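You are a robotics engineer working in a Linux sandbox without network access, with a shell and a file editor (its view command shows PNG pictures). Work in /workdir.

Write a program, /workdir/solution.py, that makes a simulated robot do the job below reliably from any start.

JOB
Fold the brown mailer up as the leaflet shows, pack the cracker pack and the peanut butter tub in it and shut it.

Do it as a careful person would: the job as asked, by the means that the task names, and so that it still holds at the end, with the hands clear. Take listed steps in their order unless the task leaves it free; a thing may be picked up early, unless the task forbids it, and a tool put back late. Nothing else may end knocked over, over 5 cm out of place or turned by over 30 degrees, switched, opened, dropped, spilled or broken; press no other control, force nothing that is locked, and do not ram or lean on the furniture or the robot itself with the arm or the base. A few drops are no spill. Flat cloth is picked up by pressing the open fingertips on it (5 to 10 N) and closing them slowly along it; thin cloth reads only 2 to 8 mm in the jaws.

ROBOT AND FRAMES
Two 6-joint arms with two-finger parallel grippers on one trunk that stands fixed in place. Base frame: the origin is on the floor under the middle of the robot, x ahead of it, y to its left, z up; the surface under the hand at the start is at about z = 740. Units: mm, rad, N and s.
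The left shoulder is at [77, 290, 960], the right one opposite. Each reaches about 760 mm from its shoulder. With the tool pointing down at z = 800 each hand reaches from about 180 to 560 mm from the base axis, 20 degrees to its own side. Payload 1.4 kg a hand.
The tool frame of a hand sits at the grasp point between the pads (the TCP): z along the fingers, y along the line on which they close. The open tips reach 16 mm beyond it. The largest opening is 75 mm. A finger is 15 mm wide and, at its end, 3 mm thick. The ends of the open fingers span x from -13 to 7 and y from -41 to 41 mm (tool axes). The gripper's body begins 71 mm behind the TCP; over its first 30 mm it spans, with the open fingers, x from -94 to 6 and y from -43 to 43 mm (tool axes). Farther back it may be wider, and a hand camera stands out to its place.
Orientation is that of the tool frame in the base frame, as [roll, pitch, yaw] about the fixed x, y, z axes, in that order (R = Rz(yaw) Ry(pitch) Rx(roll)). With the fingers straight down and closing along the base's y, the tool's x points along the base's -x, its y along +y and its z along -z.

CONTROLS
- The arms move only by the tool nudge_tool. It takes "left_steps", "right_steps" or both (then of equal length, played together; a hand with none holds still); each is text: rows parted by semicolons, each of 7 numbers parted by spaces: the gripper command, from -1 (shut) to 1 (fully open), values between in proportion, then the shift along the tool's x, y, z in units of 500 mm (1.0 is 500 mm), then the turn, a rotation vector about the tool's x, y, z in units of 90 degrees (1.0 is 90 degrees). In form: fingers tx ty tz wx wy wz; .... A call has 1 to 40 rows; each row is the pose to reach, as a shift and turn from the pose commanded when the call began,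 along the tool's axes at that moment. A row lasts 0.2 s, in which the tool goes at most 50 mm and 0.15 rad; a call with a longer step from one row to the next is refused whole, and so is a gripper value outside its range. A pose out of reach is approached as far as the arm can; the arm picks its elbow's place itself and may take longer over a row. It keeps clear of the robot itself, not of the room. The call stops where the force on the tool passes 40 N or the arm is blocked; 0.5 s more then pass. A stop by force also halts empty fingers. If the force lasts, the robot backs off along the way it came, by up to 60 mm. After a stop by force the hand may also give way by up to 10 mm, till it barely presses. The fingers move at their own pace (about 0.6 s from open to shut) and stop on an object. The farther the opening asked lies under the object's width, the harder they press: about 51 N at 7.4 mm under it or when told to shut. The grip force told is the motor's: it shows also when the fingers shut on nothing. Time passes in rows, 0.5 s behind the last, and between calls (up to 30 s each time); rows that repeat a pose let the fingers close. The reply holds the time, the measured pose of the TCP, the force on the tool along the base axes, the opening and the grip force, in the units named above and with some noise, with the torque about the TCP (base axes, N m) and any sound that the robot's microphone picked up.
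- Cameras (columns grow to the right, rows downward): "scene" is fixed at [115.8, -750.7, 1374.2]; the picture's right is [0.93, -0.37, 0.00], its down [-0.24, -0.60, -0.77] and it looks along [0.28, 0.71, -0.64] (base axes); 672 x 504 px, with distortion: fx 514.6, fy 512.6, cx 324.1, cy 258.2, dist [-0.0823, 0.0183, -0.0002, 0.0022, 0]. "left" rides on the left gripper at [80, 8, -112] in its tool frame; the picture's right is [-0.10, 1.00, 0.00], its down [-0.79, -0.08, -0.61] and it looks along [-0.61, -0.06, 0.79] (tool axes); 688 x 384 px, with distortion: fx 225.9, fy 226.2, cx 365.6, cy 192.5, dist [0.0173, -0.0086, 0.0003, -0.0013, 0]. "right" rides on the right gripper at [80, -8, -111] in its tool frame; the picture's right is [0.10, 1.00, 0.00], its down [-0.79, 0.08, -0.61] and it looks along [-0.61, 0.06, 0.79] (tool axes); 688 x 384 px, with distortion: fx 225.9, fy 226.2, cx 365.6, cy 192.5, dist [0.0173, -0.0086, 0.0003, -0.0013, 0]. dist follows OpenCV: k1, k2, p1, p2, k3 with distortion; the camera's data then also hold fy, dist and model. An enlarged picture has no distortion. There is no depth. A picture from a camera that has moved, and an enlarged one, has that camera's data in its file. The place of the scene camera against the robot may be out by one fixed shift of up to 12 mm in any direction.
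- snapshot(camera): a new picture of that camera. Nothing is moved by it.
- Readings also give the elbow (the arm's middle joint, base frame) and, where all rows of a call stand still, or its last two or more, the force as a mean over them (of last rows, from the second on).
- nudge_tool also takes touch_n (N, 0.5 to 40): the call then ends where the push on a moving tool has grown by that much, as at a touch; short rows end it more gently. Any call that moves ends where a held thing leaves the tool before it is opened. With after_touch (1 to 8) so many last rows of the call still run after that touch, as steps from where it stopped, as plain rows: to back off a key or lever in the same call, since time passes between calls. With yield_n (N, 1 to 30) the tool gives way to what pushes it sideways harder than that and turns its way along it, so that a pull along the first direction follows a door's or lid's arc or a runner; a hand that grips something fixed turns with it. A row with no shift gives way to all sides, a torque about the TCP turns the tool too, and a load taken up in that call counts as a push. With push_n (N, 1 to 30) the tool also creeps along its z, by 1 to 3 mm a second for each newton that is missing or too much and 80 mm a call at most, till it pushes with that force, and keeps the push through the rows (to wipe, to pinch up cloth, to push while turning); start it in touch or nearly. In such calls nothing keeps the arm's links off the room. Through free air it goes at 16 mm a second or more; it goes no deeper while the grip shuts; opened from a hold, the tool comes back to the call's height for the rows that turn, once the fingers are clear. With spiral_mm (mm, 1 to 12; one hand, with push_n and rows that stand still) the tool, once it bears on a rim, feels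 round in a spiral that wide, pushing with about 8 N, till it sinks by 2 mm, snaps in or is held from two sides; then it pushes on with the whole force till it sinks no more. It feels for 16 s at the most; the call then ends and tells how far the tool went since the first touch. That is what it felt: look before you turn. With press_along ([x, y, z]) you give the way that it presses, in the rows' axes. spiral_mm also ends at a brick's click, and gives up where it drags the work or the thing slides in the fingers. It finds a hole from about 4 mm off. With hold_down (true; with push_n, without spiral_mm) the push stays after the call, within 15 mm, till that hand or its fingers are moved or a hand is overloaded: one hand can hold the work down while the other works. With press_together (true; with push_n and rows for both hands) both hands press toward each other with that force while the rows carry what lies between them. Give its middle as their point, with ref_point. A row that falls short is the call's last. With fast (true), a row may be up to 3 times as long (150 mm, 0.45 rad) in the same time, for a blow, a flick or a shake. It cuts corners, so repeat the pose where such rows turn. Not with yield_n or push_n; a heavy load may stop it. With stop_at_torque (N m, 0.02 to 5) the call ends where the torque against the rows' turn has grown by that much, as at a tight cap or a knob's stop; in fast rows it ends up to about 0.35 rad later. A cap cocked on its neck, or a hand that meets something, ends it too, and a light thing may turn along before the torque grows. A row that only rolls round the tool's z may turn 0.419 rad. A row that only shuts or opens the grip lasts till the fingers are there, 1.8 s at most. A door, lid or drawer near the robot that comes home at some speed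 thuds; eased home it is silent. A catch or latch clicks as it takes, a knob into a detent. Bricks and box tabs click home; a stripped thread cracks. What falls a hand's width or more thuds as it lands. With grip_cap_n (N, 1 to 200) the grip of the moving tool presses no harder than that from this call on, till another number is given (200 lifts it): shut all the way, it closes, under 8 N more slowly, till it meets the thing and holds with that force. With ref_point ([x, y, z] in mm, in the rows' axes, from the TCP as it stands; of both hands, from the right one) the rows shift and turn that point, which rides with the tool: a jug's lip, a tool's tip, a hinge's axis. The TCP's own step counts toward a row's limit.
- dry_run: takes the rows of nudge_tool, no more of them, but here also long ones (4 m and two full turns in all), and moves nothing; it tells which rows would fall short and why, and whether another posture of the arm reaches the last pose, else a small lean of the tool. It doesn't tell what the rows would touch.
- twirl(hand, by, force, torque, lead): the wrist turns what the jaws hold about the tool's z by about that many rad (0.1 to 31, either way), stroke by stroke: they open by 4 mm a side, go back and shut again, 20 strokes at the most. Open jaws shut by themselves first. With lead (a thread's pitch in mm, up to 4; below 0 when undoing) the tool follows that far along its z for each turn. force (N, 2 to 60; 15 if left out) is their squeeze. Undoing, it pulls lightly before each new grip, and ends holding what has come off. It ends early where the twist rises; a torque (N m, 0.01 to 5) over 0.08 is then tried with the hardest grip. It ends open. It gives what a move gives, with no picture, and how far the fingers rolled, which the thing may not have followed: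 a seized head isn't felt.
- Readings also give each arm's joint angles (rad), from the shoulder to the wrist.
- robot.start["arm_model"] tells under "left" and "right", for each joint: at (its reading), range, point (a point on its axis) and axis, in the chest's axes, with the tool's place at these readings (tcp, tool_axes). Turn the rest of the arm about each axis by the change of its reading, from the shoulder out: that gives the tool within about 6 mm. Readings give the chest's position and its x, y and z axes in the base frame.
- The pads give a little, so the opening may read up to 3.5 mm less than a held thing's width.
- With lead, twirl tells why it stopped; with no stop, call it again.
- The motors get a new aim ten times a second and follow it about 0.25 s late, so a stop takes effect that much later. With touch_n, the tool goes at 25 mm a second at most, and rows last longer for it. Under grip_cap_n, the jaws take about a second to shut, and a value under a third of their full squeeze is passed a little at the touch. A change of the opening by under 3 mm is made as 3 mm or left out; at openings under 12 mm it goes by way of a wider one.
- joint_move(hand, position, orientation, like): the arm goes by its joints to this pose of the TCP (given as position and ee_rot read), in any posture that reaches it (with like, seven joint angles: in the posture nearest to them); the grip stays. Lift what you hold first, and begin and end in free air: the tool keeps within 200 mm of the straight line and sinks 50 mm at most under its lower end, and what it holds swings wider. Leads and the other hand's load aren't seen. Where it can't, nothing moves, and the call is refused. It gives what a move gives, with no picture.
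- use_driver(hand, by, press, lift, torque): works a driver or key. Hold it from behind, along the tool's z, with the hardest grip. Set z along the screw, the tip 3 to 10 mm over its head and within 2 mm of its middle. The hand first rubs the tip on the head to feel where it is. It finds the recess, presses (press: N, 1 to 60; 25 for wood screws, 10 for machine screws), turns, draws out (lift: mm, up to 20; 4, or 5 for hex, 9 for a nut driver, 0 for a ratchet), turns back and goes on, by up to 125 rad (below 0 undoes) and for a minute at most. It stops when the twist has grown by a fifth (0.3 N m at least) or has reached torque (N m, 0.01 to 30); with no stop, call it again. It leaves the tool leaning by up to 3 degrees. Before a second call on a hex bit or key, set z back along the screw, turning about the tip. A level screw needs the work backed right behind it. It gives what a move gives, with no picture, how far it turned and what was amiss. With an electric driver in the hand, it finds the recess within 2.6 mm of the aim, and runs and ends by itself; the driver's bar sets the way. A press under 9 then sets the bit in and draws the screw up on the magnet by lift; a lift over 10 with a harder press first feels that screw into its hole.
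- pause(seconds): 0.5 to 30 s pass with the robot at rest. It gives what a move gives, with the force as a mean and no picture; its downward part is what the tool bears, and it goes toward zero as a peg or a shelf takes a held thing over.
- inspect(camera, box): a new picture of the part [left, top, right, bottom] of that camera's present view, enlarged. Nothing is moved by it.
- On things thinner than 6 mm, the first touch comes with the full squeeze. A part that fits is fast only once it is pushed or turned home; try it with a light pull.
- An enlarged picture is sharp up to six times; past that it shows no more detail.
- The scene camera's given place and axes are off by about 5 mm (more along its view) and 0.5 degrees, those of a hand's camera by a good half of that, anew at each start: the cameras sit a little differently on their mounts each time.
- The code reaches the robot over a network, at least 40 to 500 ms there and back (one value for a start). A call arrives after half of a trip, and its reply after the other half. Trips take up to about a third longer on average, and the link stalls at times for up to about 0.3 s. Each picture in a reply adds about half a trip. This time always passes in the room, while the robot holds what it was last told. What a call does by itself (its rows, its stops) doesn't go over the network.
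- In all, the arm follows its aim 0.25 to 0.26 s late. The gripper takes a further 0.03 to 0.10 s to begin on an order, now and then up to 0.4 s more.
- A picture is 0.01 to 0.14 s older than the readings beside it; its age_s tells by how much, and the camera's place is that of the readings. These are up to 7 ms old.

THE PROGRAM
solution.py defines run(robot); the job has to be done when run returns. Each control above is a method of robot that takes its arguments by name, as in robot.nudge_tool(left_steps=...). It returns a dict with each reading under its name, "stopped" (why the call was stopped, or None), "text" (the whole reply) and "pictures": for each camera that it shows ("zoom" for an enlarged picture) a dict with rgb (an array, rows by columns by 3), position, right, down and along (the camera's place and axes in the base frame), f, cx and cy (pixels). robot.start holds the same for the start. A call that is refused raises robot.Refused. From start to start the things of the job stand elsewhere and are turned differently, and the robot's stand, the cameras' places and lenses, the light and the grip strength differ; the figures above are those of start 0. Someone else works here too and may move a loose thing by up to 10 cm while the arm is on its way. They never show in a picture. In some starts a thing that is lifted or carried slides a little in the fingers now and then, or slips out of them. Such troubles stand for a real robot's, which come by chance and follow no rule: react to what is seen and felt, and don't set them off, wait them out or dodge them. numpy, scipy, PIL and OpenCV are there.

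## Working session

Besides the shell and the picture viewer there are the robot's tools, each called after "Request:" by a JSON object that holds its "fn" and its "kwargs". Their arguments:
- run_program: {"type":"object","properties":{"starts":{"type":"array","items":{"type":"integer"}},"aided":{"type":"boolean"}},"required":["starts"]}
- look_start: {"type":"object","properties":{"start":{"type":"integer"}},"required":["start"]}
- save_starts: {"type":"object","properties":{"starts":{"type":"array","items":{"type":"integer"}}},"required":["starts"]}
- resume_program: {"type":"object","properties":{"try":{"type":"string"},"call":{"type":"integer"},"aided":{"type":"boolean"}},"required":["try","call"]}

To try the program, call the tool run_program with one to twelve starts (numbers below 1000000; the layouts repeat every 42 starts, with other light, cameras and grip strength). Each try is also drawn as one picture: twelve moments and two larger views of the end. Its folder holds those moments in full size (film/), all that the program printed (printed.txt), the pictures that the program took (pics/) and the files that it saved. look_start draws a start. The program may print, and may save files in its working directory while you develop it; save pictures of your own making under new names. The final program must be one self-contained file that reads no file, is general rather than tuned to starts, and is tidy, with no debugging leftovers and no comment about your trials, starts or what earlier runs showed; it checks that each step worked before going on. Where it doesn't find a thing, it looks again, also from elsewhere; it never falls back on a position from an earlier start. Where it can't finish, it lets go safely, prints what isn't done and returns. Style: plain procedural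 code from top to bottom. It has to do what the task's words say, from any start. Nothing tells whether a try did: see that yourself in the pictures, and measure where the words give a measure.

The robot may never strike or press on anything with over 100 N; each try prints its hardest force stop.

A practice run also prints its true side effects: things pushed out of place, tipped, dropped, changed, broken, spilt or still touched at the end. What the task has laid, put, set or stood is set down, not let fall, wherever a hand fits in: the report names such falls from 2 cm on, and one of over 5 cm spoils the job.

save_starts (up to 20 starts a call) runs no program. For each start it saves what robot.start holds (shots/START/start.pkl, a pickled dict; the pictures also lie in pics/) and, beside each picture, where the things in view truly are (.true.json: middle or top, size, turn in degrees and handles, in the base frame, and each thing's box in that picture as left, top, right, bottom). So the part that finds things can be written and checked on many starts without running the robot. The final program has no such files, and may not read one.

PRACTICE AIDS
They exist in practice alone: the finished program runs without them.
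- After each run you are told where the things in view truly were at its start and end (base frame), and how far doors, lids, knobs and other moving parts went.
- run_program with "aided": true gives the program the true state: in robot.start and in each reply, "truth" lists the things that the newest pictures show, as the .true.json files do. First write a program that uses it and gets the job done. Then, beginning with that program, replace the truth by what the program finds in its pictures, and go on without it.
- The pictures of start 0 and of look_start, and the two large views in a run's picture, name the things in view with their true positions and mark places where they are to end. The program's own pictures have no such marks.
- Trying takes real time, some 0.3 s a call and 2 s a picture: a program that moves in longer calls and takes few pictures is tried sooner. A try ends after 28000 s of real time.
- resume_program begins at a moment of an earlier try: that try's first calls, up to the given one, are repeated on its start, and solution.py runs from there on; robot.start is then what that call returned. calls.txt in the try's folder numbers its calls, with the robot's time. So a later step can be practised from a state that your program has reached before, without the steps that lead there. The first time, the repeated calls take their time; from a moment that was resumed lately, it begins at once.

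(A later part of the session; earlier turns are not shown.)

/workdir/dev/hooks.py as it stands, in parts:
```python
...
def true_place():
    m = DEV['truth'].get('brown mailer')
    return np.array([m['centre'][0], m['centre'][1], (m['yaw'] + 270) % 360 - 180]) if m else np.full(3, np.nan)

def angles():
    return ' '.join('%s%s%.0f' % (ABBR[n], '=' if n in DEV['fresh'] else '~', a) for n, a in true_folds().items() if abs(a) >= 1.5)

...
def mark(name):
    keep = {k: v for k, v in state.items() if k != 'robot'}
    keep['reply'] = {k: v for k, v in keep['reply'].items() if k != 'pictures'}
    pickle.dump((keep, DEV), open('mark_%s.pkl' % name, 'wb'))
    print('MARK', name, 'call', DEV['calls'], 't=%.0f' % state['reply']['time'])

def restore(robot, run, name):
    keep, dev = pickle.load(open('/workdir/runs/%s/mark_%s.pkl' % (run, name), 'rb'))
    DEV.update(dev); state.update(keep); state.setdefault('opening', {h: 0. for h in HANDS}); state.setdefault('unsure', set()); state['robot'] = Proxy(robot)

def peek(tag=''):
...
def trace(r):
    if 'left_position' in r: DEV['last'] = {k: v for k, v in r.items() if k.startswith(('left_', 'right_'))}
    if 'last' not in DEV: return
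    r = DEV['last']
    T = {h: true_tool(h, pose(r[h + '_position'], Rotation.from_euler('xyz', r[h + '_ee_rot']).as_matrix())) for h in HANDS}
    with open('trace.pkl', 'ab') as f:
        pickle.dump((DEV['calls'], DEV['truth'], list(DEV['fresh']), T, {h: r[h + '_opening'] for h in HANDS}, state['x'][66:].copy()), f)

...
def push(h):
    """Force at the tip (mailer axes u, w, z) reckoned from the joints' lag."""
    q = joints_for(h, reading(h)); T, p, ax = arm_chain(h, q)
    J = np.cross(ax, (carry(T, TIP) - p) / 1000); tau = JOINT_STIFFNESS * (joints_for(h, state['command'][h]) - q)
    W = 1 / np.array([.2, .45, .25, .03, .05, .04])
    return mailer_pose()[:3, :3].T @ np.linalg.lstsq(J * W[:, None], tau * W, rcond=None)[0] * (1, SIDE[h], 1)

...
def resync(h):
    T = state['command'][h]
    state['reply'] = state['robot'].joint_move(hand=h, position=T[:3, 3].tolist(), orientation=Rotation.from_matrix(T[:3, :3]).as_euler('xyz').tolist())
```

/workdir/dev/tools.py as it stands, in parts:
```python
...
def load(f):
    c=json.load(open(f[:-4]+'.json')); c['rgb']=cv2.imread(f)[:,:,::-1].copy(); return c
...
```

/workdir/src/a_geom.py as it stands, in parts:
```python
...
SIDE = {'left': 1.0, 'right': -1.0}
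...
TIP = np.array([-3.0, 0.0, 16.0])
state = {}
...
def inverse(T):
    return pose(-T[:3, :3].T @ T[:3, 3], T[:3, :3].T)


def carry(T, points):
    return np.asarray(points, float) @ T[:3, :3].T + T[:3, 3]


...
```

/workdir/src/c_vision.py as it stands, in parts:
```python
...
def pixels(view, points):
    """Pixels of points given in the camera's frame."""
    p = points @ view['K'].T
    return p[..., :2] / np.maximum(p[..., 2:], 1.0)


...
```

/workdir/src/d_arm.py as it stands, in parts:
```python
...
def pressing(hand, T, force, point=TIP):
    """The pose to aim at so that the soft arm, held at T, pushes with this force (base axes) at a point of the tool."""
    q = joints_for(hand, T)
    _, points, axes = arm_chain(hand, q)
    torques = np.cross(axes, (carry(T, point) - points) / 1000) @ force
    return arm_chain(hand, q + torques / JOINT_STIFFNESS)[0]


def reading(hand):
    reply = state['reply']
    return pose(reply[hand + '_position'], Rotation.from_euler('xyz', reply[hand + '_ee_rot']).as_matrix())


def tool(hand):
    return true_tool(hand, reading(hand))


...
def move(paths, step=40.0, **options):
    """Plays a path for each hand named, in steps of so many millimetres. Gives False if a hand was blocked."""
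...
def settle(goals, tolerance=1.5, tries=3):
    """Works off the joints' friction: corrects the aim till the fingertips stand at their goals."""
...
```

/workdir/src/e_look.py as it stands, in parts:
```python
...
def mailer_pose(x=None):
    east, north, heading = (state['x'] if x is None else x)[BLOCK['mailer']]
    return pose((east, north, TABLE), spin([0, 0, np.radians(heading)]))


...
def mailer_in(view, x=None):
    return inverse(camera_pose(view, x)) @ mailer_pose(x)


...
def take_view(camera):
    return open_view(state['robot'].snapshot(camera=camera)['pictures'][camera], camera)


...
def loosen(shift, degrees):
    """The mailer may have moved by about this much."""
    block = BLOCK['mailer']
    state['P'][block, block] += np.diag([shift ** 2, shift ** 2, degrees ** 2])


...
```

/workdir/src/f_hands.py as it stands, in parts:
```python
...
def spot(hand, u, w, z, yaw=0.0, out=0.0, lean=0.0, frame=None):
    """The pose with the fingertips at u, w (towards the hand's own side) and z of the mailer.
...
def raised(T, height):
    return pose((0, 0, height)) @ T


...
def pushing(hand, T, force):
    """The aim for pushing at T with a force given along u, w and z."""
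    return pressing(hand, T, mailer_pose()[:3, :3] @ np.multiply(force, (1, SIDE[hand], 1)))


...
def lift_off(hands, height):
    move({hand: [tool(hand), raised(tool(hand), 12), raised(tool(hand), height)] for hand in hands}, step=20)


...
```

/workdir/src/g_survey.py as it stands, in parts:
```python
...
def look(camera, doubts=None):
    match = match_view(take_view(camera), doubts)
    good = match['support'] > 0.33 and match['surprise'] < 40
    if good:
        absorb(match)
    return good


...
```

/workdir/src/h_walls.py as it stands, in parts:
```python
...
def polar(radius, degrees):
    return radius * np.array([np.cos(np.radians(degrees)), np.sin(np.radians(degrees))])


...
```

```bash
cd /workdir; cat dev/hooks.py dev/e1.py dev/draw.py dev/build.sh; cat runs/054_start16/printed.txt | tail -60; ls runs/054_start16; tail -c 3000 runs/054_start16/texts.txt
```

```text
# ================================================================ development only
import pickle, os, time, sys
np.set_printoptions(precision=1, suppress=True, linewidth=220)
DEV = {'calls': 0, 'truth': {}, 'n': 0, 'minmargin': 9, 'force': 0}
SHORT = {'front wall': 'front', 'back wall': 'back', 'lid': 'lid', 'tuck flap': 'flap'}
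for _h in HANDS:
    SHORT.update({_h + ' front ear': _h + ' front ear', _h + ' back ear': _h + ' back ear', _h + ' outer wall': _h + ' outer',
                  _h + ' wall top': _h + ' top', _h + ' inner wall': _h + ' inner', _h + ' lid wing': _h + ' wing'})
ABBR = {n: (n[0].upper() if n != 'flap' else 'T') if ' ' not in n else ''.join(w[0] for w in n.split()) for n in NAMES[1:]}

def note_truth(r):
    t = r.get('truth')
    if isinstance(t, dict): t = t['things']
    DEV['fresh'] = {}
    for x in t or []:
        n = x['name'].replace('brown mailer ', '')
        DEV['truth'][SHORT.get(n, n)] = DEV['fresh'][SHORT.get(n, n)] = x

class Proxy:
    def __init__(self, robot):
        self.robot = robot; self.start = robot.start; self.Refused = robot.Refused; note_truth(robot.start)
    def __getattr__(self, name):
        def call(**kw):
            r = getattr(self.robot, name)(**kw); DEV['calls'] += 1
            note_truth(r); trace(r)
            open('texts.txt', 'a').write('#%d %s\n%s\n' % (DEV['calls'], name, r['text'][:1800]))
            if r.get('stopped'): print('  STOP call', DEV['calls'], r['stopped'][:150])
            if 'out of reach' in r['text']: print('  REACH call', DEV['calls'], [l[:200] for l in r['text'].split('\n') if 'reach' in l])
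            for l in r['text'].split('\n'):
                if any(w in l.lower() for w in ('click', 'thud', 'sound', 'heard')): print('  SOUND call', DEV['calls'], l[:150])
            return r
        return call

def true_folds():
    return {n: DEV['truth'][n]['now'] for n in NAMES[1:] if n in DEV['truth']}

def true_place():
    m = DEV['truth'].get('brown mailer')
    return np.array([m['centre'][0], m['centre'][1], (m['yaw'] + 270) % 360 - 180]) if m else np.full(3, np.nan)

def angles():
    return ' '.join('%s%s%.0f' % (ABBR[n], '=' if n in DEV['fresh'] else '~', a) for n, a in true_folds().items() if abs(a) >= 1.5)

def show(tag='', *hands):
    m = DEV['truth'].get('brown mailer', {})
    print(tag, 'c%d' % DEV['calls'], 'box', true_place(), ('tilt %s' % m['tilt']) if m.get('tilt') else '', angles(), *[(h[0] + str(tip_place(h))) for h in hands])

def use_truth():
    forget_mailer(true_place(), (.5, .5, .3)); state['folds'] = true_folds()

def mark(name):
    keep = {k: v for k, v in state.items() if k != 'robot'}
    keep['reply'] = {k: v for k, v in keep['reply'].items() if k != 'pictures'}
    pickle.dump((keep, DEV), open('mark_%s.pkl' % name, 'wb'))
    print('MARK', name, 'call', DEV['calls'], 't=%.0f' % state['reply']['time'])

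def restore(robot, run, name):
    keep, dev = pickle.load(open('/workdir/runs/%s/mark_%s.pkl' % (run, name), 'rb'))
    DEV.update(dev); state.update(keep); state.setdefault('opening', {h: 0. for h in HANDS}); state.setdefault('unsure', set()); state['robot'] = Proxy(robot)

def peek(tag=''):
    if 'scene' not in DEV:
        c = state['robot'].snapshot(camera='scene')['pictures']['scene']; DEV['scene'] = {k: v for k, v in c.items() if k != 'rgb'}
    c = DEV['scene']
    p = carry(mailer_pose(), (20, 0, 70)) - c['position']; z = p @ c['along']
    x, y, w = c['cx'] + c['f'] * (p @ c['right']) / z, c['cy'] + c['f'] * (p @ c['down']) / z, c['f'] * 270 / z
    state['robot'].inspect(camera='scene', box=[int(max(0, x - w)), int(max(0, y - .75 * w)), int(min(672, x + w)), int(min(504, y + .75 * w))])
    show('PEEK ' + tag)

def overlay(view, T, folds):
    im = view['rgb'].copy(); hid = view['hidden'] > .5; im[hid] = im[hid] * .7 + np.array([0, 0, 60])
    e = edges_in_view(view, T, folds)
    if len(e[0]):
        for p, q in zip(place_edges(view, e, T, folds)[2], edge_support(view, T, folds)[0]):
            cv2.circle(im, (int(p[0] * 16), int(p[1] * 16)), 12, (0, 255, 0) if q > .4 else (255, 0, 255), -1, cv2.LINE_AA, 4)
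    return im

_open_view, _absorb, _match_view, _reading_for, _move = open_view, absorb, match_view, reading_for, move
def open_view(picture, camera):
    view = _open_view(picture, camera); view['call'] = DEV['calls']
    keep = {k: v for k, v in state.items() if k != 'robot'}
    keep['reply'] = {k: v for k, v in keep['reply'].items() if k != 'pictures'}
    pickle.dump((keep, camera, DEV['truth'], list(DEV['fresh'])), open('view_%03d.pkl' % DEV['calls'], 'wb'))
    return view

def match_view(view, *a, **k):
    m = _match_view(view, *a, **k); m['view'] = view
    return m

def report(m, tag):
    v = m['view']; tf = true_folds()
    cv2.imwrite('fit_%03d.jpg' % v['call'], overlay(v, m['pose'], m['folds'])[:, :, ::-1])
    if DEV.get('quiet') and tag == 'ok': return
    print('  look %d %s %s sup %.2f surp %.0f est-true' % (v['call'], v['camera'], tag, m['support'], m['surprise']), state['x'][66:] - true_place(),
          ' '.join('%s=%.0f(%.0f)' % (ABBR[n], m['folds'][n], tf.get(n, np.nan)) for n in m['doubts']))

def absorb(m):
    _absorb(m); report(m, 'ok')

def reading_for(hand, T):
    DEV['minmargin'] = min(DEV['minmargin'], joint_margin(hand, T))
    if DEV['minmargin'] == joint_margin(hand, T): DEV['worst'] = (hand, joints_for(hand, T))
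    return _reading_for(hand, T)

def move(*a, **k):
    DEV['minmargin'] = 9
    r = _move(*a, **k)
    if DEV['minmargin'] < .03: print('  LIMIT call', DEV['calls'], DEV['worst'][0], np.round(DEV['worst'][1], 2).tolist(), 'in', sys._getframe(1).f_code.co_name, sys._getframe(1).f_lineno)
    return r


def trace(r):
    if 'left_position' in r: DEV['last'] = {k: v for k, v in r.items() if k.startswith(('left_', 'right_'))}
    if 'last' not in DEV: return
    r = DEV['last']
    T = {h: true_tool(h, pose(r[h + '_position'], Rotation.from_euler('xyz', r[h + '_ee_rot']).as_matrix())) for h in HANDS}
    with open('trace.pkl', 'ab') as f:
        pickle.dump((DEV['calls'], DEV['truth'], list(DEV['fresh']), T, {h: r[h + '_opening'] for h in HANDS}, state['x'][66:].copy()), f)

def lag(h):
    return (carry(inverse(mailer_pose()) @ aimed(h), TIP) * (1, SIDE[h], 1) - tip_place(h))

def push(h):
    """Force at the tip (mailer axes u, w, z) reckoned from the joints' lag."""
    q = joints_for(h, reading(h)); T, p, ax = arm_chain(h, q)
    J = np.cross(ax, (carry(T, TIP) - p) / 1000); tau = JOINT_STIFFNESS * (joints_for(h, state['command'][h]) - q)
    W = 1 / np.array([.2, .45, .25, .03, .05, .04])
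    return mailer_pose()[:3, :3].T @ np.linalg.lstsq(J * W[:, None], tau * W, rcond=None)[0] * (1, SIDE[h], 1)

def showf(tag, h):
    show(tag, h); print('      lag', lag(h), 'F', push(h))

def brief(tag, h):
    print(tag, 'c%d' % DEV['calls'], angles(), 't%s' % DEV['truth'].get('brown mailer', {}).get('tilt'), 'tip', tip_place(h), 'F', push(h))


def resync(h):
    T = state['command'][h]
    state['reply'] = state['robot'].joint_move(hand=h, position=T[:3, 3].tolist(), orientation=Rotation.from_matrix(T[:3, :3]).as_euler('xyz').tolist())

def finger(hand,which,w,z,opening,out,lean=25,inward=0,down=0,u=8):
    """which=+1 outer, -1 inner finger"""
    w,z=(w,z)-which*polar(opening/2,-out)
    T=spot(hand,u,w,z,0,out,lean)
    return pressing(hand,T,mailer_pose()[:3,:3]@(0,-SIDE[hand]*inward,-down),TIP+(0,which*SIDE[hand]*opening/2,0)),opening

def ftip(h,which):
    return carry(inverse(mailer_pose())@tool(h),TIP+(0,which*SIDE[h]*state['reply'][h+'_opening']/2,0))*(1,SIDE[h],1)

def pr(tag,h,which):
    print(tag,angles(),ftip(h,which),push(h),state['reply'][h+'_opening'],state['reply'][h+'_grip_force'],true_place())

def run(robot):
    restore(robot,'053_start16','in')
    h='right'
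    T=tool(h)
    for f in (12,20):
        move({h:pushing(h,T,(0,0,-f))},step=5); pr(('dn',f),h,-1)
    for o in (12,9,6,0):
        print(set_grip(h,o,14)); pr(('cl',o),h,-1)
    move({h:pushing(h,raised(tool(h),0),(0,0,-27))},step=5); pr('dn27',h,-1)
    let_go(h,40); brief('open',h)
    lift_off([h],90)
    peek()
"""python3 dev/draw.py RUN call[,call..] [views]  -> /tmp/a.png (true state from several sides)"""
import sys; sys.path.insert(0,'/workdir/dev')
from tools import *
from scipy.spatial import ConvexHull
g=lib('f'); globals().update({k:v for k,v in g.items() if not k.startswith('__')})
VIEWS={'r':(-90,8),'l':(90,8),'f':(180,12),'t':(180,89.9),'q':(-135,30),'p':(135,30),'b':(-40,30)}
def faces_of(T,folds,tools,openings,goods=()):
    F=[]; P=panel_poses(folds)
    for k,n in enumerate(NAMES):
        o=np.array(PANELS[n][3],float); A=T@P[n]
        lo,hi=carry(A,np.c_[o,np.zeros(len(o))]),carry(A,np.c_[o,np.full(len(o),3.)])
        tint=np.array([0,0,0]) if ' ' not in n else np.array([0,35,0]) if 'ear' in n else np.array([0,0,70]) if 'wing' in n else np.array([25,0,0])
        F+=[(lo,np.array([190,120,50])+tint),(hi,np.array([200,185,160])+tint)]+[(np.array([lo[i-1],lo[i],hi[i],hi[i-1]]),np.array([70,40,10])) for i in range(len(o))]
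    def solid(p,c):
        h=ConvexHull(p,qhull_options='QJ'); F.extend((p[s],np.array(c)) for s in h.simplices)
    for h,A in tools.items():
        for p in hand_parts(openings[h]): solid(carry(A,p),(90,130,220) if h=='left' else (220,90,90))
    for p,c in goods: solid(p,c)
    return F
def render(F,az,el,centre,scale=.85,size=(420,300)):
    az,el=np.radians([az,el]); d=np.array([np.cos(az)*np.cos(el),np.sin(az)*np.cos(el),np.sin(el)])
    r=np.array([-np.sin(az),np.cos(az),0]); up=np.cross(d,r); W,H=size[0]*2,size[1]*2
    im=np.full((H,W,3),245,np.uint8); Z=np.full((H,W),-1e9,np.float32); I=np.zeros((H,W),np.int32)
    for k,(p,c) in enumerate(F):
        q=np.c_[(p-centre)@r*scale*2+W/2,-(p-centre)@up*scale*2+H/2,(p-centre)@d]
        n=np.cross(p-p[0],np.roll(p,-1,0)-p[0]).sum(0); n/=np.linalg.norm(n)+1e-9
        if abs(n@d)<2e-3: continue
        x0,y0=np.clip(q[:,:2].min(0).astype(int),0,(W,H)); x1,y1=np.clip(q[:,:2].max(0).astype(int)+2,0,(W,H))
        if x1<=x0 or y1<=y0: continue
        m=np.zeros((y1-y0,x1-x0),np.uint8); cv2.fillPoly(m,[np.int32((q[:,:2]-(x0,y0))*8)],1,shift=3)
        a=np.linalg.lstsq(np.c_[q[:,:2],np.ones(len(q))],q[:,2],rcond=None)[0]
        z=np.clip(a[0]*np.arange(x0,x1)[None]+a[1]*np.arange(y0,y1)[:,None]+a[2],q[:,2].min(),q[:,2].max())
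        w=(m>0)&(z>Z[y0:y1,x0:x1]); Z[y0:y1,x0:x1][w]=z[w]
        im[y0:y1,x0:x1][w]=np.clip(c*(.6+.45*abs(n@(.6*d+.5*up+.3*r))),0,255)
    return cv2.resize(im,size,interpolation=cv2.INTER_AREA)
PIV={'front':(-66.5,0),'back':(66.5,0),'lid':(135.5,0),'flap':(264,0)}
for h,s in SIDE.items(): PIV.update({h+' outer':(0,s*108.3),h+' top':(0,s*177.3),h+' inner':(0,s*184.1),h+' front ear':(-101,s*105),h+' back ear':(101,s*105)})
def true_scene(truth,fresh):
    folds={n:truth[n]['now'] for n in NAMES[1:] if n in truth}; m=truth['brown mailer']
    T=pose((*m['centre'][:2],740),turn('z',m['yaw']+90))
    if m.get('tilt') or 'brown mailer' not in fresh:
        P=panel_poses(folds); ns=[n for n in PIV if n in fresh]
        if len(ns)>=4:
            a=np.array([carry(P[n],(*PIV[n],1.5)) for n in ns]); b=np.array([truth[n]['pivot'] for n in ns])
            R=Rotation.align_vectors(b-b.mean(0),a-a.mean(0))[0].as_matrix(); T=pose(b.mean(0)-R@a.mean(0),R)
    goods=[]
    for n,c in (('cracker pack',(30,60,160)),('peanut butter tub',(240,140,20))):
        if n in truth:
            t=truth[n]; s=np.array(t['size'])/2
            p=np.array([(a,b,z) for a in(-1,1) for b in(-1,1) for z in(-1,1)] if 'pack' in n else [(np.cos(a),np.sin(a),z) for a in np.arange(12)*np.pi/6 for z in(-1,1)])*s
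            goods.append((carry(pose(t['centre'],turn('z',t['yaw'])),p),c))
    return T,folds,goods
def read_trace(run):
    out={}; f=open(glob.glob('/workdir/runs/%s*/trace.pkl'%run)[0],'rb')
    while True:
        try: t=pickle.load(f); out[t[0]]=t
        except EOFError: return out
if __name__=='__main__':
    tr=read_trace(sys.argv[1]); views=sys.argv[3] if len(sys.argv)>3 else 'rq'; scale=float(sys.argv[4]) if len(sys.argv)>4 else .8; ims=[];lab=[]
    for c in map(int,sys.argv[2].split(',')):
        _,truth,fresh,tools,op,_=tr[c]; T,folds,goods=true_scene(truth,fresh); F=faces_of(T,folds,tools,op,goods)
        for v in views: ims.append(render(F,*VIEWS[v],carry(T,eval(sys.argv[5]) if len(sys.argv)>5 else (50,0,90)),scale)); lab.append('%d %s'%(c,v))
    sheet(ims,len(views) if len(views)>1 else 3,labels=lab)
#!/bin/bash
cd /workdir; cat src/*.py dev/hooks.py dev/${1:-e1}.py > solution.py; python3 -c "import ast;ast.parse(open('solution.py').read())"
('dn', 12) F~86 B=86 L~-6 lfe=92 lbe=92 rfe=90 rbe=91 ro=90 rt=72 ri=101 [ 9.1 92.8 27.1] [ -0.   -0.1 -11.9] 14.4 12.3 [365. -50.  -3.]
('dn', 20) F~86 B=86 L~-6 lfe=92 lbe=92 rfe=90 rbe=90 ro=90 rt=72 ri=101 [ 6.  92.8 24. ] [ -0.6   0.2 -18.4] 14.4 11.6 [365. -50.  -3.]
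14.1
('cl', 12) F~86 B=86 L~-6 lfe=92 lbe=92 rfe=90 rbe=90 ro=90 rt=72 ri=101 [ 6.1 93.1 23.9] [ -0.8   0.3 -17.9] 14.1 10.3 [365. -50.  -3.]
14.1
('cl', 9) F~86 B=86 L~-6 lfe=92 lbe=92 rfe=90 rbe=90 ro=90 rt=72 ri=102 [ 6.1 93.1 23.9] [ -0.8   0.3 -17.9] 14.1 10.4 [365. -50.  -3.]
14.1
('cl', 6) F~86 B=86 L~-6 lfe=92 lbe=92 rfe=90 rbe=90 ro=90 rt=72 ri=102 [ 6.1 93.1 23.6] [ -0.9   0.3 -17.6] 14.1 9.6 [365. -50.  -3.]
14.1
('cl', 0) F~86 B=86 L~-6 lfe=92 lbe=92 rfe=90 rbe=90 ro=90 rt=72 ri=102 [ 5.9 93.  23.2] [ -1.1   0.4 -17.1] 14.1 9.6 [365. -50.  -3.]
  REACH call 177 ["right hand out of reach, approached as far as the arm can: row 5 (row 5: the arm would meet the robot's body; short by 4.0 mm and 0.017 rad)"]
dn27 F~86 B=86 L~-6 lfe=92 lbe=92 rfe=90 rbe=90 ro=90 rt=72 ri=102 [ 2.9 93.7 17.5] [ -1.8   0.4 -23. ] 14.1 11.3 [365. -50.  -3.]
open c179 F~86 B=86 L~-6 lfe=92 lbe=92 rfe=90 rbe=90 ro=90 rt=69 ri=110 t0 tip [  8.  100.1  21.7] F [-0.2 -0.3 -1.4]
PEEK  c181 box [364. -50.  -3.]  F~86 B=86 L~-6 lfe=92 lbe=92 rfe=90 rbe=90 ro=90 rt=69 ri=110
calls.txt
film
film.png
pics
printed.txt
solution.py
texts.txt
trace.pkl
 15.5]
right_wrist_torque: [0.03, -0.12, -0.05]
right_opening: 14.1
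right_grip_force: 11.3
right_joint angles: [0.485, 0.391, 0.0, 2.302, 0.075, 1.745, 0.463]
right_elbow: [167.1, -243.9, 1204.2]
right hand out of reach, approached as far as the arm can: row 5 (row 5: the arm would meet the robot's body; short by 4.0 mm and 0.017 rad)
right joints allow a turn about the tool's z of: [1.571, -2.618]
chest position: [-0.2, -0.0, 960.0]
chest axes: [[1.0, 0.0, 0.0003], [0.0, 1.0, -0.0001], [-0.0003, 0.0001, 1.0]]
#178 nudge_tool
time: 326.9
left_position: [382.9, 43.0, 796.4]
left_ee_rot: [-3.1, 0.433, 3.133]
left_wrist_force: [-0.1, 0.2, 13.8]
left_wrist_torque: [0.01, -0.51, 0.0]
left_opening: 2.3
left_grip_force: 54.7
left_joint angles: [0.707, 0.545, 0.0, 1.908, 0.323, 1.81, 0.644]
left_elbow: [179.1, 197.8, 1186.0]
right_position: [363.4, -153.0, 774.5]
right_ee_rot: [3.12, 0.435, 3.12]
right_wrist_force: [0.8, -0.1, -1.7]
right_wrist_torque: [0.07, -0.06, -0.08]
right_opening: 9.9
right_grip_force: 14.9
right_joint angles: [0.485, 0.38, 0.0, 2.302, 0.063, 1.758, 0.464]
right_elbow: [163.9, -245.0, 1204.9]
right joints allow a turn about the tool's z of: [1.571, -2.618]
chest position: [-0.1, -0.1, 960.0]
chest axes: [[1.0, 0.0, 0.0002], [0.0, 1.0, 0.0], [-0.0002, 0.0, 1.0]]
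#179 nudge_tool
time: 328.7
left_position: [382.9, 43.0, 796.4]
left_ee_rot: [-3.1, 0.433, 3.133]
left_wrist_force: [0.2, 1.1, 13.1]
left_mean force: [-0.08, 0.22, 14.08]
left_wrist_torque: [0.05, -0.51, -0.07]
left_opening: 2.3
left_grip_force: 55.0
left_joint angles: [0.707, 0.545, 0.0, 1.908, 0.323, 1.81, 0.644]
left_elbow: [179.1, 197.8, 1186.0]
right_position: [363.5, -152.9, 774.6]
right_ee_rot: [3.119, 0.434, 3.12]
right_wrist_force: [-0.1, 1.1, -1.6]
right_mean force: [0.5, 0.06, -1.52]
right_wrist_torque: [-0.03, 0.01, -0.1]
right_opening: 39.5
right_grip_force: 0.1
right_joint angles: [0.485, 0.38, 0.0, 2.302, 0.063, 1.758, 0.464]
right_elbow: [163.9, -245.0, 1204.9]
right joints allow a turn about the tool's z of: [1.571, -2.618]
chest position: [-0.1, -0.1, 960.0]
chest axes: [[1.0, 0.0, 0.0002], [0.0, 1.0, 0.0], [-0.0002, 0.0, 1.0]]
#180 nudge_tool
time: 330.4
left_position: [382.9, 43.0, 796.4]
left_ee_rot: [-3.1, 0.433, 3.133]
left_wrist_force: [-0.5, 0.4, 14.1]
left_wrist_torque: [-0.02, -0.5, -0.1]
left_opening: 2.3
left_grip_force: 54.6
left_joint angles: [0.707, 0.545, 0.0, 1.908, 0.323, 1.81, 0.644]
left_elbow: [179.1, 197.8, 1186.0]
right_position: [370.1, -151.4, 872.5]
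right_ee_rot: [3.103, 0.468, 3.112]
right_wrist_force: [3.4, 2.7, -1.6]
right_wrist_torque: [0.05, -0.08, -0.09]
right_opening: 39.5
right_grip_force: 0.2
right_joint angles: [0.482, 0.127, 0.0, 2.152, 0.429, 1.759, 0.461]
right_elbow: [108.0, -275.1, 1222.0]
right joints allow a turn about the tool's z of: [1.571, -2.618]
chest position: [-0.1, -0.1, 960.0]
chest axes: [[1.0, 0.0, 0.0002], [0.0, 1.0, 0.0], [-0.0002, 0.0, 1.0]]
#181 inspect
2.58 times; it has an f, cx and cy of its own
```

```bash
cd /workdir; grep -n -i -E "click|sound|heard" runs/05[0-4]*/texts.txt | head; ls runs/054_start16/pics; sed -n '/^def finger/,$p' runs/053_start16/solution.py; echo ------; sed -n '/^def run/,$p' runs/049_start16/solution.py; python3 -c "
import json
d=json.load(open('/workdir/shots/16/'+[f for f in __import__('os').listdir('/workdir/shots/16') if f.endswith('.json')][0])) if False else None
"; ls shots/16 shots/16/pics
```

```text
225_zoom.json
225_zoom.png
def finger(hand,which,w,z,opening,out,lean=25,inward=0,down=0,u=8):
    """which=+1 outer, -1 inner finger"""
    w,z=(w,z)-which*polar(opening/2,-out)
    T=spot(hand,u,w,z,0,out,lean)
    return pressing(hand,T,mailer_pose()[:3,:3]@(0,-SIDE[hand]*inward,-down),TIP+(0,which*SIDE[hand]*opening/2,0)),opening

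def ftip(h,which):
    return carry(inverse(mailer_pose())@tool(h),TIP+(0,which*SIDE[h]*state['reply'][h+'_opening']/2,0))*(1,SIDE[h],1)

def pr(tag,h,which):
    print(tag,angles(),ftip(h,which),push(h),state['reply'][h+'_opening'],state['reply'][h+'_grip_force'],true_place())

def run(robot):
    restore(robot,'049_start16','kept')
    h='right'
    T=about_back_crease(tool('left'),-6)
    point=carry(inverse(T)@mailer_pose(),(52,105,0))
    move({'left':pressing('left',T,(0,0,-15),point)},step=5); brief('eased','left')
    keep=aimed('left')
    pivot=mailer_pose()@pose((0,108,0))
    move({'left':pivot@pose(rotation=turn('x',-5))@inverse(pivot)@keep},step=5)
    O=lambda *k,**kw: finger(h,1,*k,**kw)
    move({h:[O(280,90,75,40),O(275,22,75,40)]},step=25)
    move({h:[O(268,5,75,40),O(234,5,75,40)]},step=8); pr('under',h,1)
    move({'left':keep,h:O(234,18,75,40)},step=5); pr('down',h,1)
    for R,a,out in [(127,22,40),(124,45,40),(114,65,35),(100,80,27),(90,89,20)]:
        w,z=polar(R,a)+(108.3,1.5)
        move({h:O(w,z,75,out,inward=3*np.sin(np.radians(a)))},step=8); pr((R,a),h,1)
    dz=90-ftip(h,1)[2]
    move({h:raised(aimed(h),dz)},step=5); pr('fix',h,1)
    mark('up')
    for w,z,i,d in [(105,88,6,6),(101,86,8,12),(96,83,7,14),(92,77,4,15),(91,70,1,15),(91,64,0,15)]:
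        move({h:O(w,z,75,20,inward=i,down=d)},step=6); pr((w,z),h,1)
    move({h:[O(92,72,75,20),O(105,90,75,20),O(150,90,75,30),O(175,110,75,30),O(180,160,75,30)]},step=10); pr('rel',h,1)
    mark('creased')
    peek()
    I=lambda *k,**kw: finger(h,-1,*k,**kw)
    move({h:[I(200,160,40,35),I(190,100,40,35)]},step=20)
    for k in [(150,100,60,35),(110,108,70,35),(75,100,70,35),(60,76,66,25),(58,58,60,15),(64,42,52,5),(74,30,42,0),(84,24,30,0),(92,21,20,0),(98,20,13,0)]:
        move({h:I(*k,down=2)},step=7); pr(k[:2],h,-1)
    mark('in')
    print(set_grip(h,0)); brief('sq',h)
    let_go(h,40); brief('open',h)
    lift_off([h],90)
    peek()
------
def run(robot):
    restore(robot,'047_start16','front')
    D={'left back ear':4,'right back ear':4,'back':6,'left front ear':12,'right front ear':12,'front':8}
    state['folds'].update({'left front ear':-40,'right front ear':-40,'front':90}); loosen(4,2)
    move({'right':(spot('right',-40,150,120,50,20,0),0)})
    lift_off(['left'],110); move({'left':spot('left',-40,150,120,50,20)})
    look('right',D); look('left',D)
    for h in ('right','left'):
        o=other(h)
        hold_front_wall(o); brief('held',o)
        fold_front_ear(h); brief('ear',h)
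        let_go(o,30); lift_off([o],60); show()
    move({k:(spot(k,-40,150,120,50,20,0),0) for k in HANDS})
    state['folds'].update({'left front ear':92,'right front ear':92}); loosen(3,2)
    look('left',D); look('right',D); show()
    mark('fronts')
    D={'back':6,'front':4}
    h='right'
    for g in HANDS: move({g:(spot(g,-20,170,120,20,20,0),36)})
    print(take_back_ear('right',0)); turn_back_wall('right',62,5); brief('62','right')
    loosen(2,1); look('left',D)
    print(take_back_ear('left',3)); let_go('right',36); move({'right':[raised(tool('right'),45),spot('right',-20,200,130,0,20,15)]},step=20)
    turn_back_wall('left',89,15); brief('90','left')
    loosen(2,1); look('right',D); show()
    mark('kept')
    keep=aimed('left')
    pivot=mailer_pose()@pose((0,108,0))
    move({'left':pivot@pose(rotation=turn('x',-5))@inverse(pivot)@keep},step=5); brief('roll','left')
    move({h:[jaws(h,275,90,0,35,5),jaws(h,272,22,0,35,5)]},step=25)
    move({h:[jaws(h,265,7,0,35,5),jaws(h,234,7,0,35,5)]},step=8); brief('under',h)
    move({'left':keep,h:jaws(h,232,20,0,35,5)},step=5); brief('down',h)
    for k in [(228,45,10,35,10),(212,75,40,35,15),(190,100,60,35,25),(160,118,75,35,30),(125,125,75,35,30),(95,120,75,35,30)]:
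        move({h:jaws(h,*k)},step=8); brief(k[:2],h)
    mark('up')
    for k in [(75,105,75,35,30),(62,85,70,30,30),(57,66,64,20,30),(60,50,58,12,30,0,2),(68,38,50,5,30,0,3),(75,30,42,0,30,0,4),(83,24,32,-3,30,0,5),(92,21,20,-3,30,0,6),(100,18,8,-3,30,0,6)]:
        move({h:jaws(h,*k)},step=6,grip_cap_n=15); brief(k[:2],h); print('    ',state['reply'][h+'_opening'],state['reply'][h+'_grip_force'])
    print(set_grip(h,0)); brief('sq',h)
    print(set_grip(h,40)); brief('open',h)
    lift_off([h],90)
    peek()
shots/16:
pics
start.pkl

shots/16/pics:
000_left.json
000_left.png
000_left.true.json
000_right.json
000_right.png
000_right.true.json
000_scene.json
000_scene.png
000_scene.true.json
```

View /workdir/runs/054_start16/film.png

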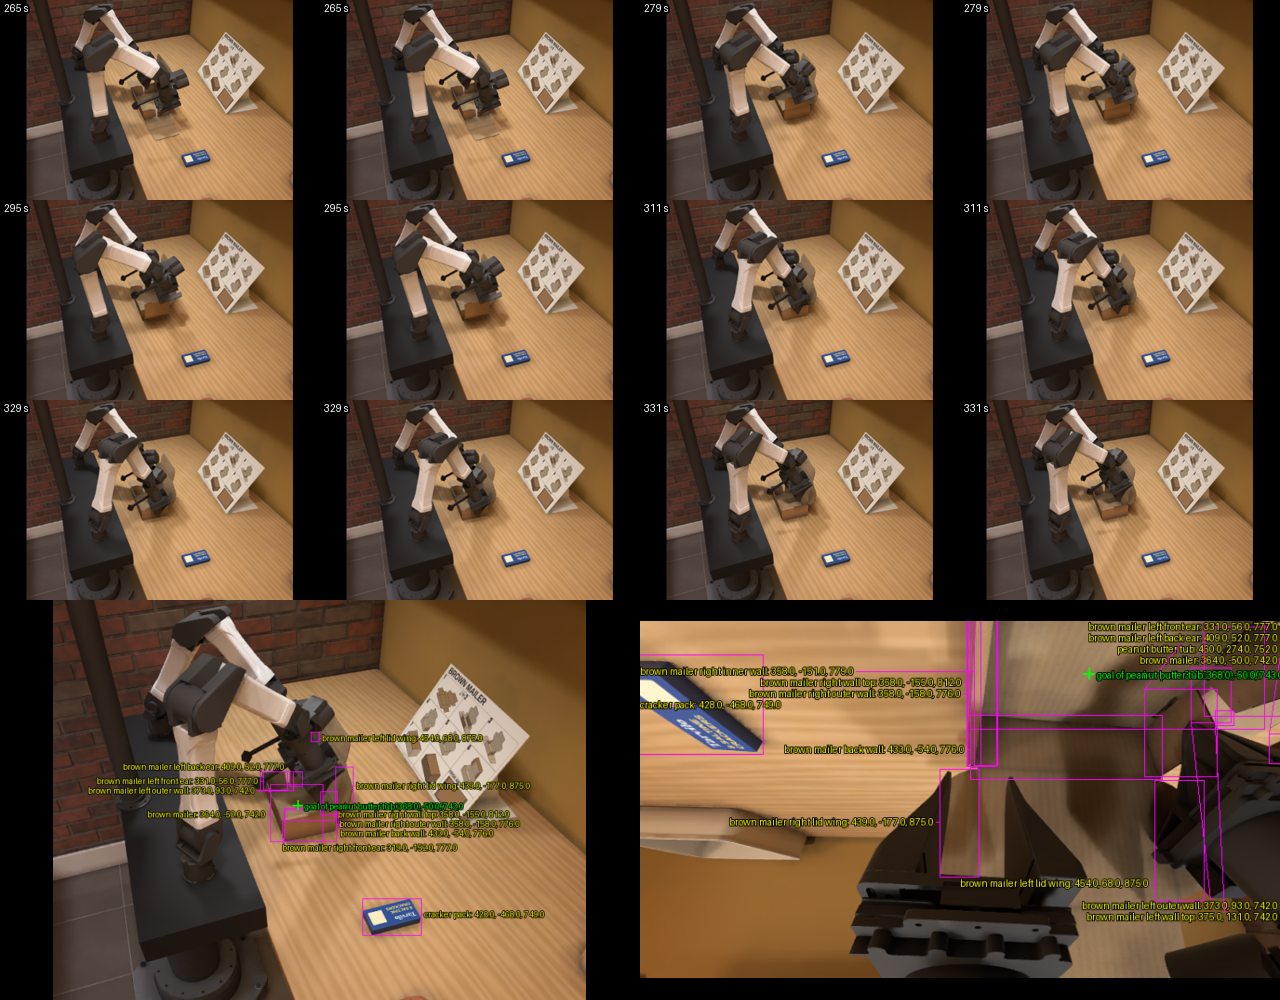

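```bash
cd /workdir; grep -v -E "^(left|right)_|^chest|^time|^#|joints allow" runs/054_start16/texts.txt | sort | uniq -c; python3 - <<'E'
import pickle,pprint
f=open('runs/054_start16/trace.pkl','rb'); T=[]
while True:
    try: T.append(pickle.load(f))
    except EOFError: break
t=T[-1][1]
for k in ('brown mailer','right outer','right top','right inner','lid','flap','right wing','right front ear','peanut butter tub','cracker pack'):
    print(k,t.get(k))
print(list(t))
for x in T: print(x[0],[ (n,x[1][n]['now']) for n in ('right outer','right top','right inner')], 'right inner' in x[2])
E
```

```text
      1 2.58 times; it has an f, cx and cy of its own
      1 right hand out of reach, approached as far as the arm can: row 5 (row 5: the arm would meet the robot's body; short by 4.0 mm and 0.017 rad)
brown mailer {'name': 'brown mailer', 'centre': [364.0, -50.0, 742.0], 'size': [216.0, 133.0, 3.0], 'yaw': -93.0, 'tilt': 0, 'foot_top_z': [740.0, 743.0]}
right outer {'name': 'brown mailer right outer wall', 'centre': [358.0, -158.0, 776.0], 'moves': 'turns', 'axis': [-1.0, 0.06, 0.0], 'pivot': [358.0, -158.0, 742.0], 'now': 89.9, 'shut_open': [90.0, 0.0]}
right top {'name': 'brown mailer right wall top', 'centre': [358.0, -155.0, 812.0], 'moves': 'turns', 'axis': [-1.0, 0.06, 0.0], 'pivot': [358.0, -158.0, 811.0], 'now': 69.2, 'shut_open': [90.0, 0.0]}
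right inner {'name': 'brown mailer right inner wall', 'centre': [358.0, -151.0, 779.0], 'handles': [[358.0, -150.0, 753.0]], 'moves': 'turns', 'axis': [-1.0, 0.06, 0.0], 'pivot': [358.0, -152.0, 813.0], 'now': 109.7, 'shut_open': [90.0, 0.0]}
lid {'name': 'brown mailer lid', 'centre': [447.0, -55.0, 874.0], 'moves': 'turns', 'axis': [-0.06, -1.0, 0.0], 'pivot': [435.0, -54.0, 810.0], 'now': -6.1, 'shut_open': [90.0, 0.0]}
flap {'name': 'brown mailer tuck flap', 'centre': [626.0, -80.0, 742.0], 'handles': [[649.0, -83.0, 742.0]], 'moves': 'turns', 'axis': [-0.13, -0.99, 0.0], 'pivot': [595.0, -76.0, 742.0], 'now': -0.0, 'shut_open': [90.0, 0.0]}
right wing {'name': 'brown mailer right lid wing', 'centre': [439.0, -177.0, 875.0], 'handles': [[440.0, -203.0, 889.0]], 'moves': 'turns', 'axis': [-0.18, 0.01, -0.98], 'pivot': [440.0, -151.0, 873.0], 'now': 0.1, 'shut_open': [90.0, 0.0]}
right front ear {'name': 'brown mailer right front ear', 'centre': [319.0, -152.0, 777.0], 'handles': [[344.0, -154.0, 774.0]], 'moves': 'turns', 'axis': [-0.07, 0.0, 1.0], 'pivot': [289.0, -150.0, 777.0], 'now': 89.6, 'shut_open': [90.0, 0.0]}
peanut butter tub {'name': 'peanut butter tub', 'centre': [460.0, 274.0, 752.0], 'size': [52.0, 52.0, 24.0], 'yaw': -111.0, 'tilt': 0, 'foot_top_z': [740.0, 764.0]}
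cracker pack {'name': 'cracker pack', 'centre': [428.0, -468.0, 749.0], 'size': [112.0, 56.0, 19.0], 'yaw': 176.0, 'tilt': 0, 'foot_top_z': [740.0, 759.0]}
['brown mailer', 'cracker pack', 'inside', 'peanut butter tub', 'left front ear', 'left outer', 'left top', 'left inner', 'front', 'right outer', 'right back ear', 'left back ear', 'right top', 'right inner', 'right front ear', 'back', 'lid', 'right wing', 'left wing', 'flap']
171 [('right outer', 89.8), ('right top', 72.3), ('right inner', 100.7)] True
172 [('right outer', 89.5), ('right top', 72.5), ('right inner', 100.9)] True
173 [('right outer', 89.5), ('right top', 72.4), ('right inner', 101.2)] True
174 [('right outer', 89.5), ('right top', 72.2), ('right inner', 101.5)] True
175 [('right outer', 89.5), ('right top', 72.1), ('right inner', 101.7)] True
176 [('right outer', 89.5), ('right top', 71.9), ('right inner', 102.0)] True
177 [('right outer', 89.5), ('right top', 71.8), ('right inner', 102.3)] True
178 [('right outer', 89.9), ('right top', 69.2), ('right inner', 109.7)] True
179 [('right outer', 89.9), ('right top', 69.2), ('right inner', 109.8)] True
180 [('right outer', 89.9), ('right top', 69.2), ('right inner', 109.7)] True
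181 [('right outer', 89.9), ('right top', 69.2), ('right inner', 109.7)] True
```

View /workdir/runs/054_start16/pics/225_zoom.png

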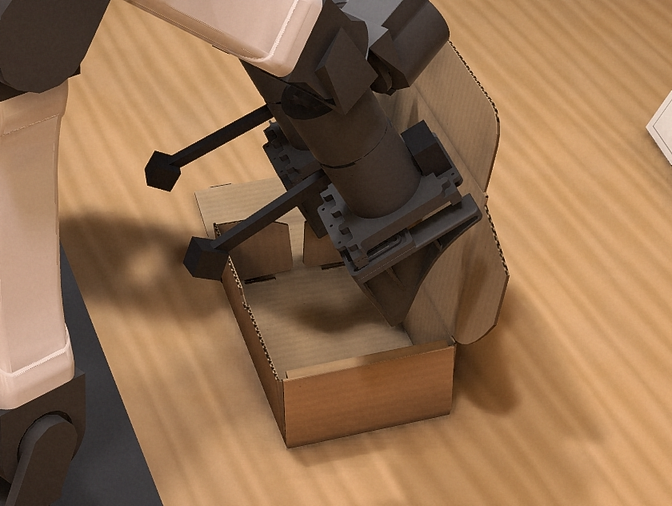

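```bash
cd /workdir; tail -22 runs/053_start16/printed.txt | cut -c1-200; cat > /tmp/head.py <<'E'
def finger(hand,which,w,z,opening,out,lean=25,inward=0,down=0,u=8):
    """which=+1 outer, -1 inner finger"""
    w,z=(w,z)-which*polar(opening/2,-out)
    T=spot(hand,u,w,z,0,out,lean)
    return pressing(hand,T,mailer_pose()[:3,:3]@(0,-SIDE[hand]*inward,-down),TIP+(0,which*SIDE[hand]*opening/2,0)),opening

def ftip(h,which):
    return carry(inverse(mailer_pose())@tool(h),TIP+(0,which*SIDE[h]*state['reply'][h+'_opening']/2,0))*(1,SIDE[h],1)

def pr(tag,h,which):
    print(tag,angles(),ftip(h,which),push(h),state['reply'][h+'_opening'],state['reply'][h+'_grip_force'],true_place())

def zoom_at(camera, point, half):
    v=take_view(camera); p=pixels(v,carry(mailer_in(v),point))
    state['robot'].inspect(camera=camera,box=[int(max(0,p[0]-half)),int(max(0,p[1]-half*.56)),int(min(688,p[0]+half)),int(min(384,p[1]+half*.56))])
E
cp /tmp/head.py dev/head.py
cat dev/head.py - > dev/e1.py <<'E'

def run(robot):
    restore(robot,'053_start16','in')
    h='right'
    state['reply']=robot.start; state['command'][h]=reading(h); state['opening'][h]=40; resync(h)
    state['folds'].update({'right outer':90,'right top':69,'right inner':110,'back':86,'front':86}); loosen(3,3)
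    look('right'); 
    mark('stood')
    move({h:(spot(h,-10,75,105,0,-12,25),0)},step=15)
    zoom_at(h,(-35,-100,3),70)
    top=spot(h,0,102,73,0,0,20)
    move({h:raised(top,25)},step=15); settle({h:raised(top,8)})
    for f in (3,8,14,20,28):
        move({h:pushing(h,top,(0,0,-f))},step=4); pr(f,h,0)
    lift_off([h],30); pr('off',h,0)
    move({h:(spot(h,-10,75,105,0,-12,25),0)},step=15)
    zoom_at(h,(-35,-100,3),70)
    mark('pressed')
    peek()
E
dev/build.sh
```

```text
(96, 83) F~83 B~86 L=-6 lfe=92 lbe=92 rfe=98 rbe=108 ro=91 rt=79 ri=9 [-0.1 83.8 75.9] [-2.4 -3.8 -5.9] 74.9 0.1 [363. -50.  -4.]
(92, 77) F~83 B~86 L=-6 lfe=92 lbe=92 rfe=98 rbe=107 ro=91 rt=81 ri=12 [-0.5 84.5 74.2] [  0.1  -4.5 -12.9] 74.9 0.0 [363. -50.  -4.]
(91, 70) F~83 B~86 L=-6 lfe=92 lbe=92 rfe=98 rbe=106 ro=91 rt=82 ri=15 [ 0.4 86.2 72.6] [  2.1  -4.  -17.8] 74.5 0.0 [363. -50.  -4.]
(91, 64) F~83 B~86 L=-6 lfe=92 lbe=92 rfe=97 rbe=105 ro=91 rt=82 ri=21 [ 0.4 87.1 70.9] [  3.8  -4.9 -21.8] 74.5 0.0 [363. -50.  -4.]
rel F=84 B=86 L=-6 lfe=92 lbe=92 rfe~97 rbe~105 ro~91 rt=46 ri=8 [  6.7 179.8 156.7] [-0.7  0.9  1.9] 74.9 0.0 [364. -50.  -3.]
MARK creased call 157 t=295
PEEK  c159 box [364. -50.  -3.]  F=84 B=86 L=-6 lfe=92 lbe=92 rfe~97 rbe~105 ro~91 rt=46 ri=8
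(150, 100) F~84 B=86 L~-6 lfe=92 lbe=92 rfe=90 rbe=91 ro=51 rt=46 ri=8 [  4.6 152.4  94.1] [-0.4  0.5  0.6] 59.7 0.1 [365. -50.  -3.]
(110, 108) F~84 B=86 L~-6 lfe=92 lbe=92 rfe=90 rbe=91 ro=67 rt=49 ri=8 [  4.5 114.8  99.6] [-0.3 -0.3 -0.1] 69.5 0.0 [365. -50.  -3.]
(75, 100) F~84 B=86 L~-6 lfe=92 lbe=92 rfe=90 rbe=91 ro=87 rt=54 ri=8 [ 5.8 79.3 93.8] [-0.2 -0.3 -0.5] 69.5 0.1 [365. -50.  -3.]
(60, 76) F~84 B=86 L~-6 lfe=92 lbe=92 rfe=90 rbe=91 ro=90 rt=80 ri=14 [ 6.3 64.2 74.3] [ 0.3 -0.9 -2.7] 66.5 0.1 [365. -50.  -3.]
(58, 58) F~84 B=86 L~-6 lfe=92 lbe=92 rfe=90 rbe=91 ro=90 rt=93 ri=19 [ 7.8 59.  59.3] [ 0.6 -0.3 -3.7] 59.7 0.4 [365. -50.  -3.]
(64, 42) F~84 B=86 L~-6 lfe=92 lbe=92 rfe=90 rbe=91 ro=90 rt=99 ri=26 [ 9.2 58.3 46.5] [ 0.2  1.3 -2.5] 51.7 0.3 [365. -50.  -3.]
(74, 30) F=86 B=86 L~-6 lfe=92 lbe=92 rfe=90 rbe=90 ro=90 rt=98 ri=45 [10.3 67.7 33.1] [-0.1  1.3 -1.7] 41.8 0.6 [365. -50.  -3.]
(84, 24) F=86 B=86 L~-6 lfe=92 lbe=92 rfe=90 rbe=90 ro=90 rt=99 ri=58 [10.9 78.5 28.7] [ 0.9  0.5 -4.8] 30.0 1.2 [365. -50.  -3.]
(92, 21) F~86 B=86 L~-6 lfe=92 lbe=92 rfe=90 rbe=90 ro=90 rt=92 ri=71 [11.  84.9 28.1] [ 2.6  0.1 -8.7] 23.2 20.5 [365. -50.  -3.]
(98, 20) F~86 B=86 L~-6 lfe=92 lbe=92 rfe=91 rbe=91 ro=90 rt=73 ri=99 [10.9 91.4 28. ] [ 2.8  0.2 -9. ] 15.2 21.3 [365. -50.  -3.]
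MARK in call 170 t=311
8.7
sq c171 F~86 B=86 L~-6 lfe=92 lbe=92 rfe=90 rbe=90 ro=90 rt=69 ri=111 t0 tip [ 11.3 101.3  28. ] F [ 2.2 -0.  -7.8]
open c173 F~86 B=86 L~-6 lfe=92 lbe=92 rfe=89 rbe=89 ro=89 rt=70 ri=91 t0 tip [ 12.4 100.7  29. ] F [-0.   0.1 -0.2]
PEEK  c175 box [365. -50.  -3.]  F~86 B=86 L~-6 lfe=92 lbe=92 rfe=88 rbe=88 ro=52 rt=55 ri=60
```

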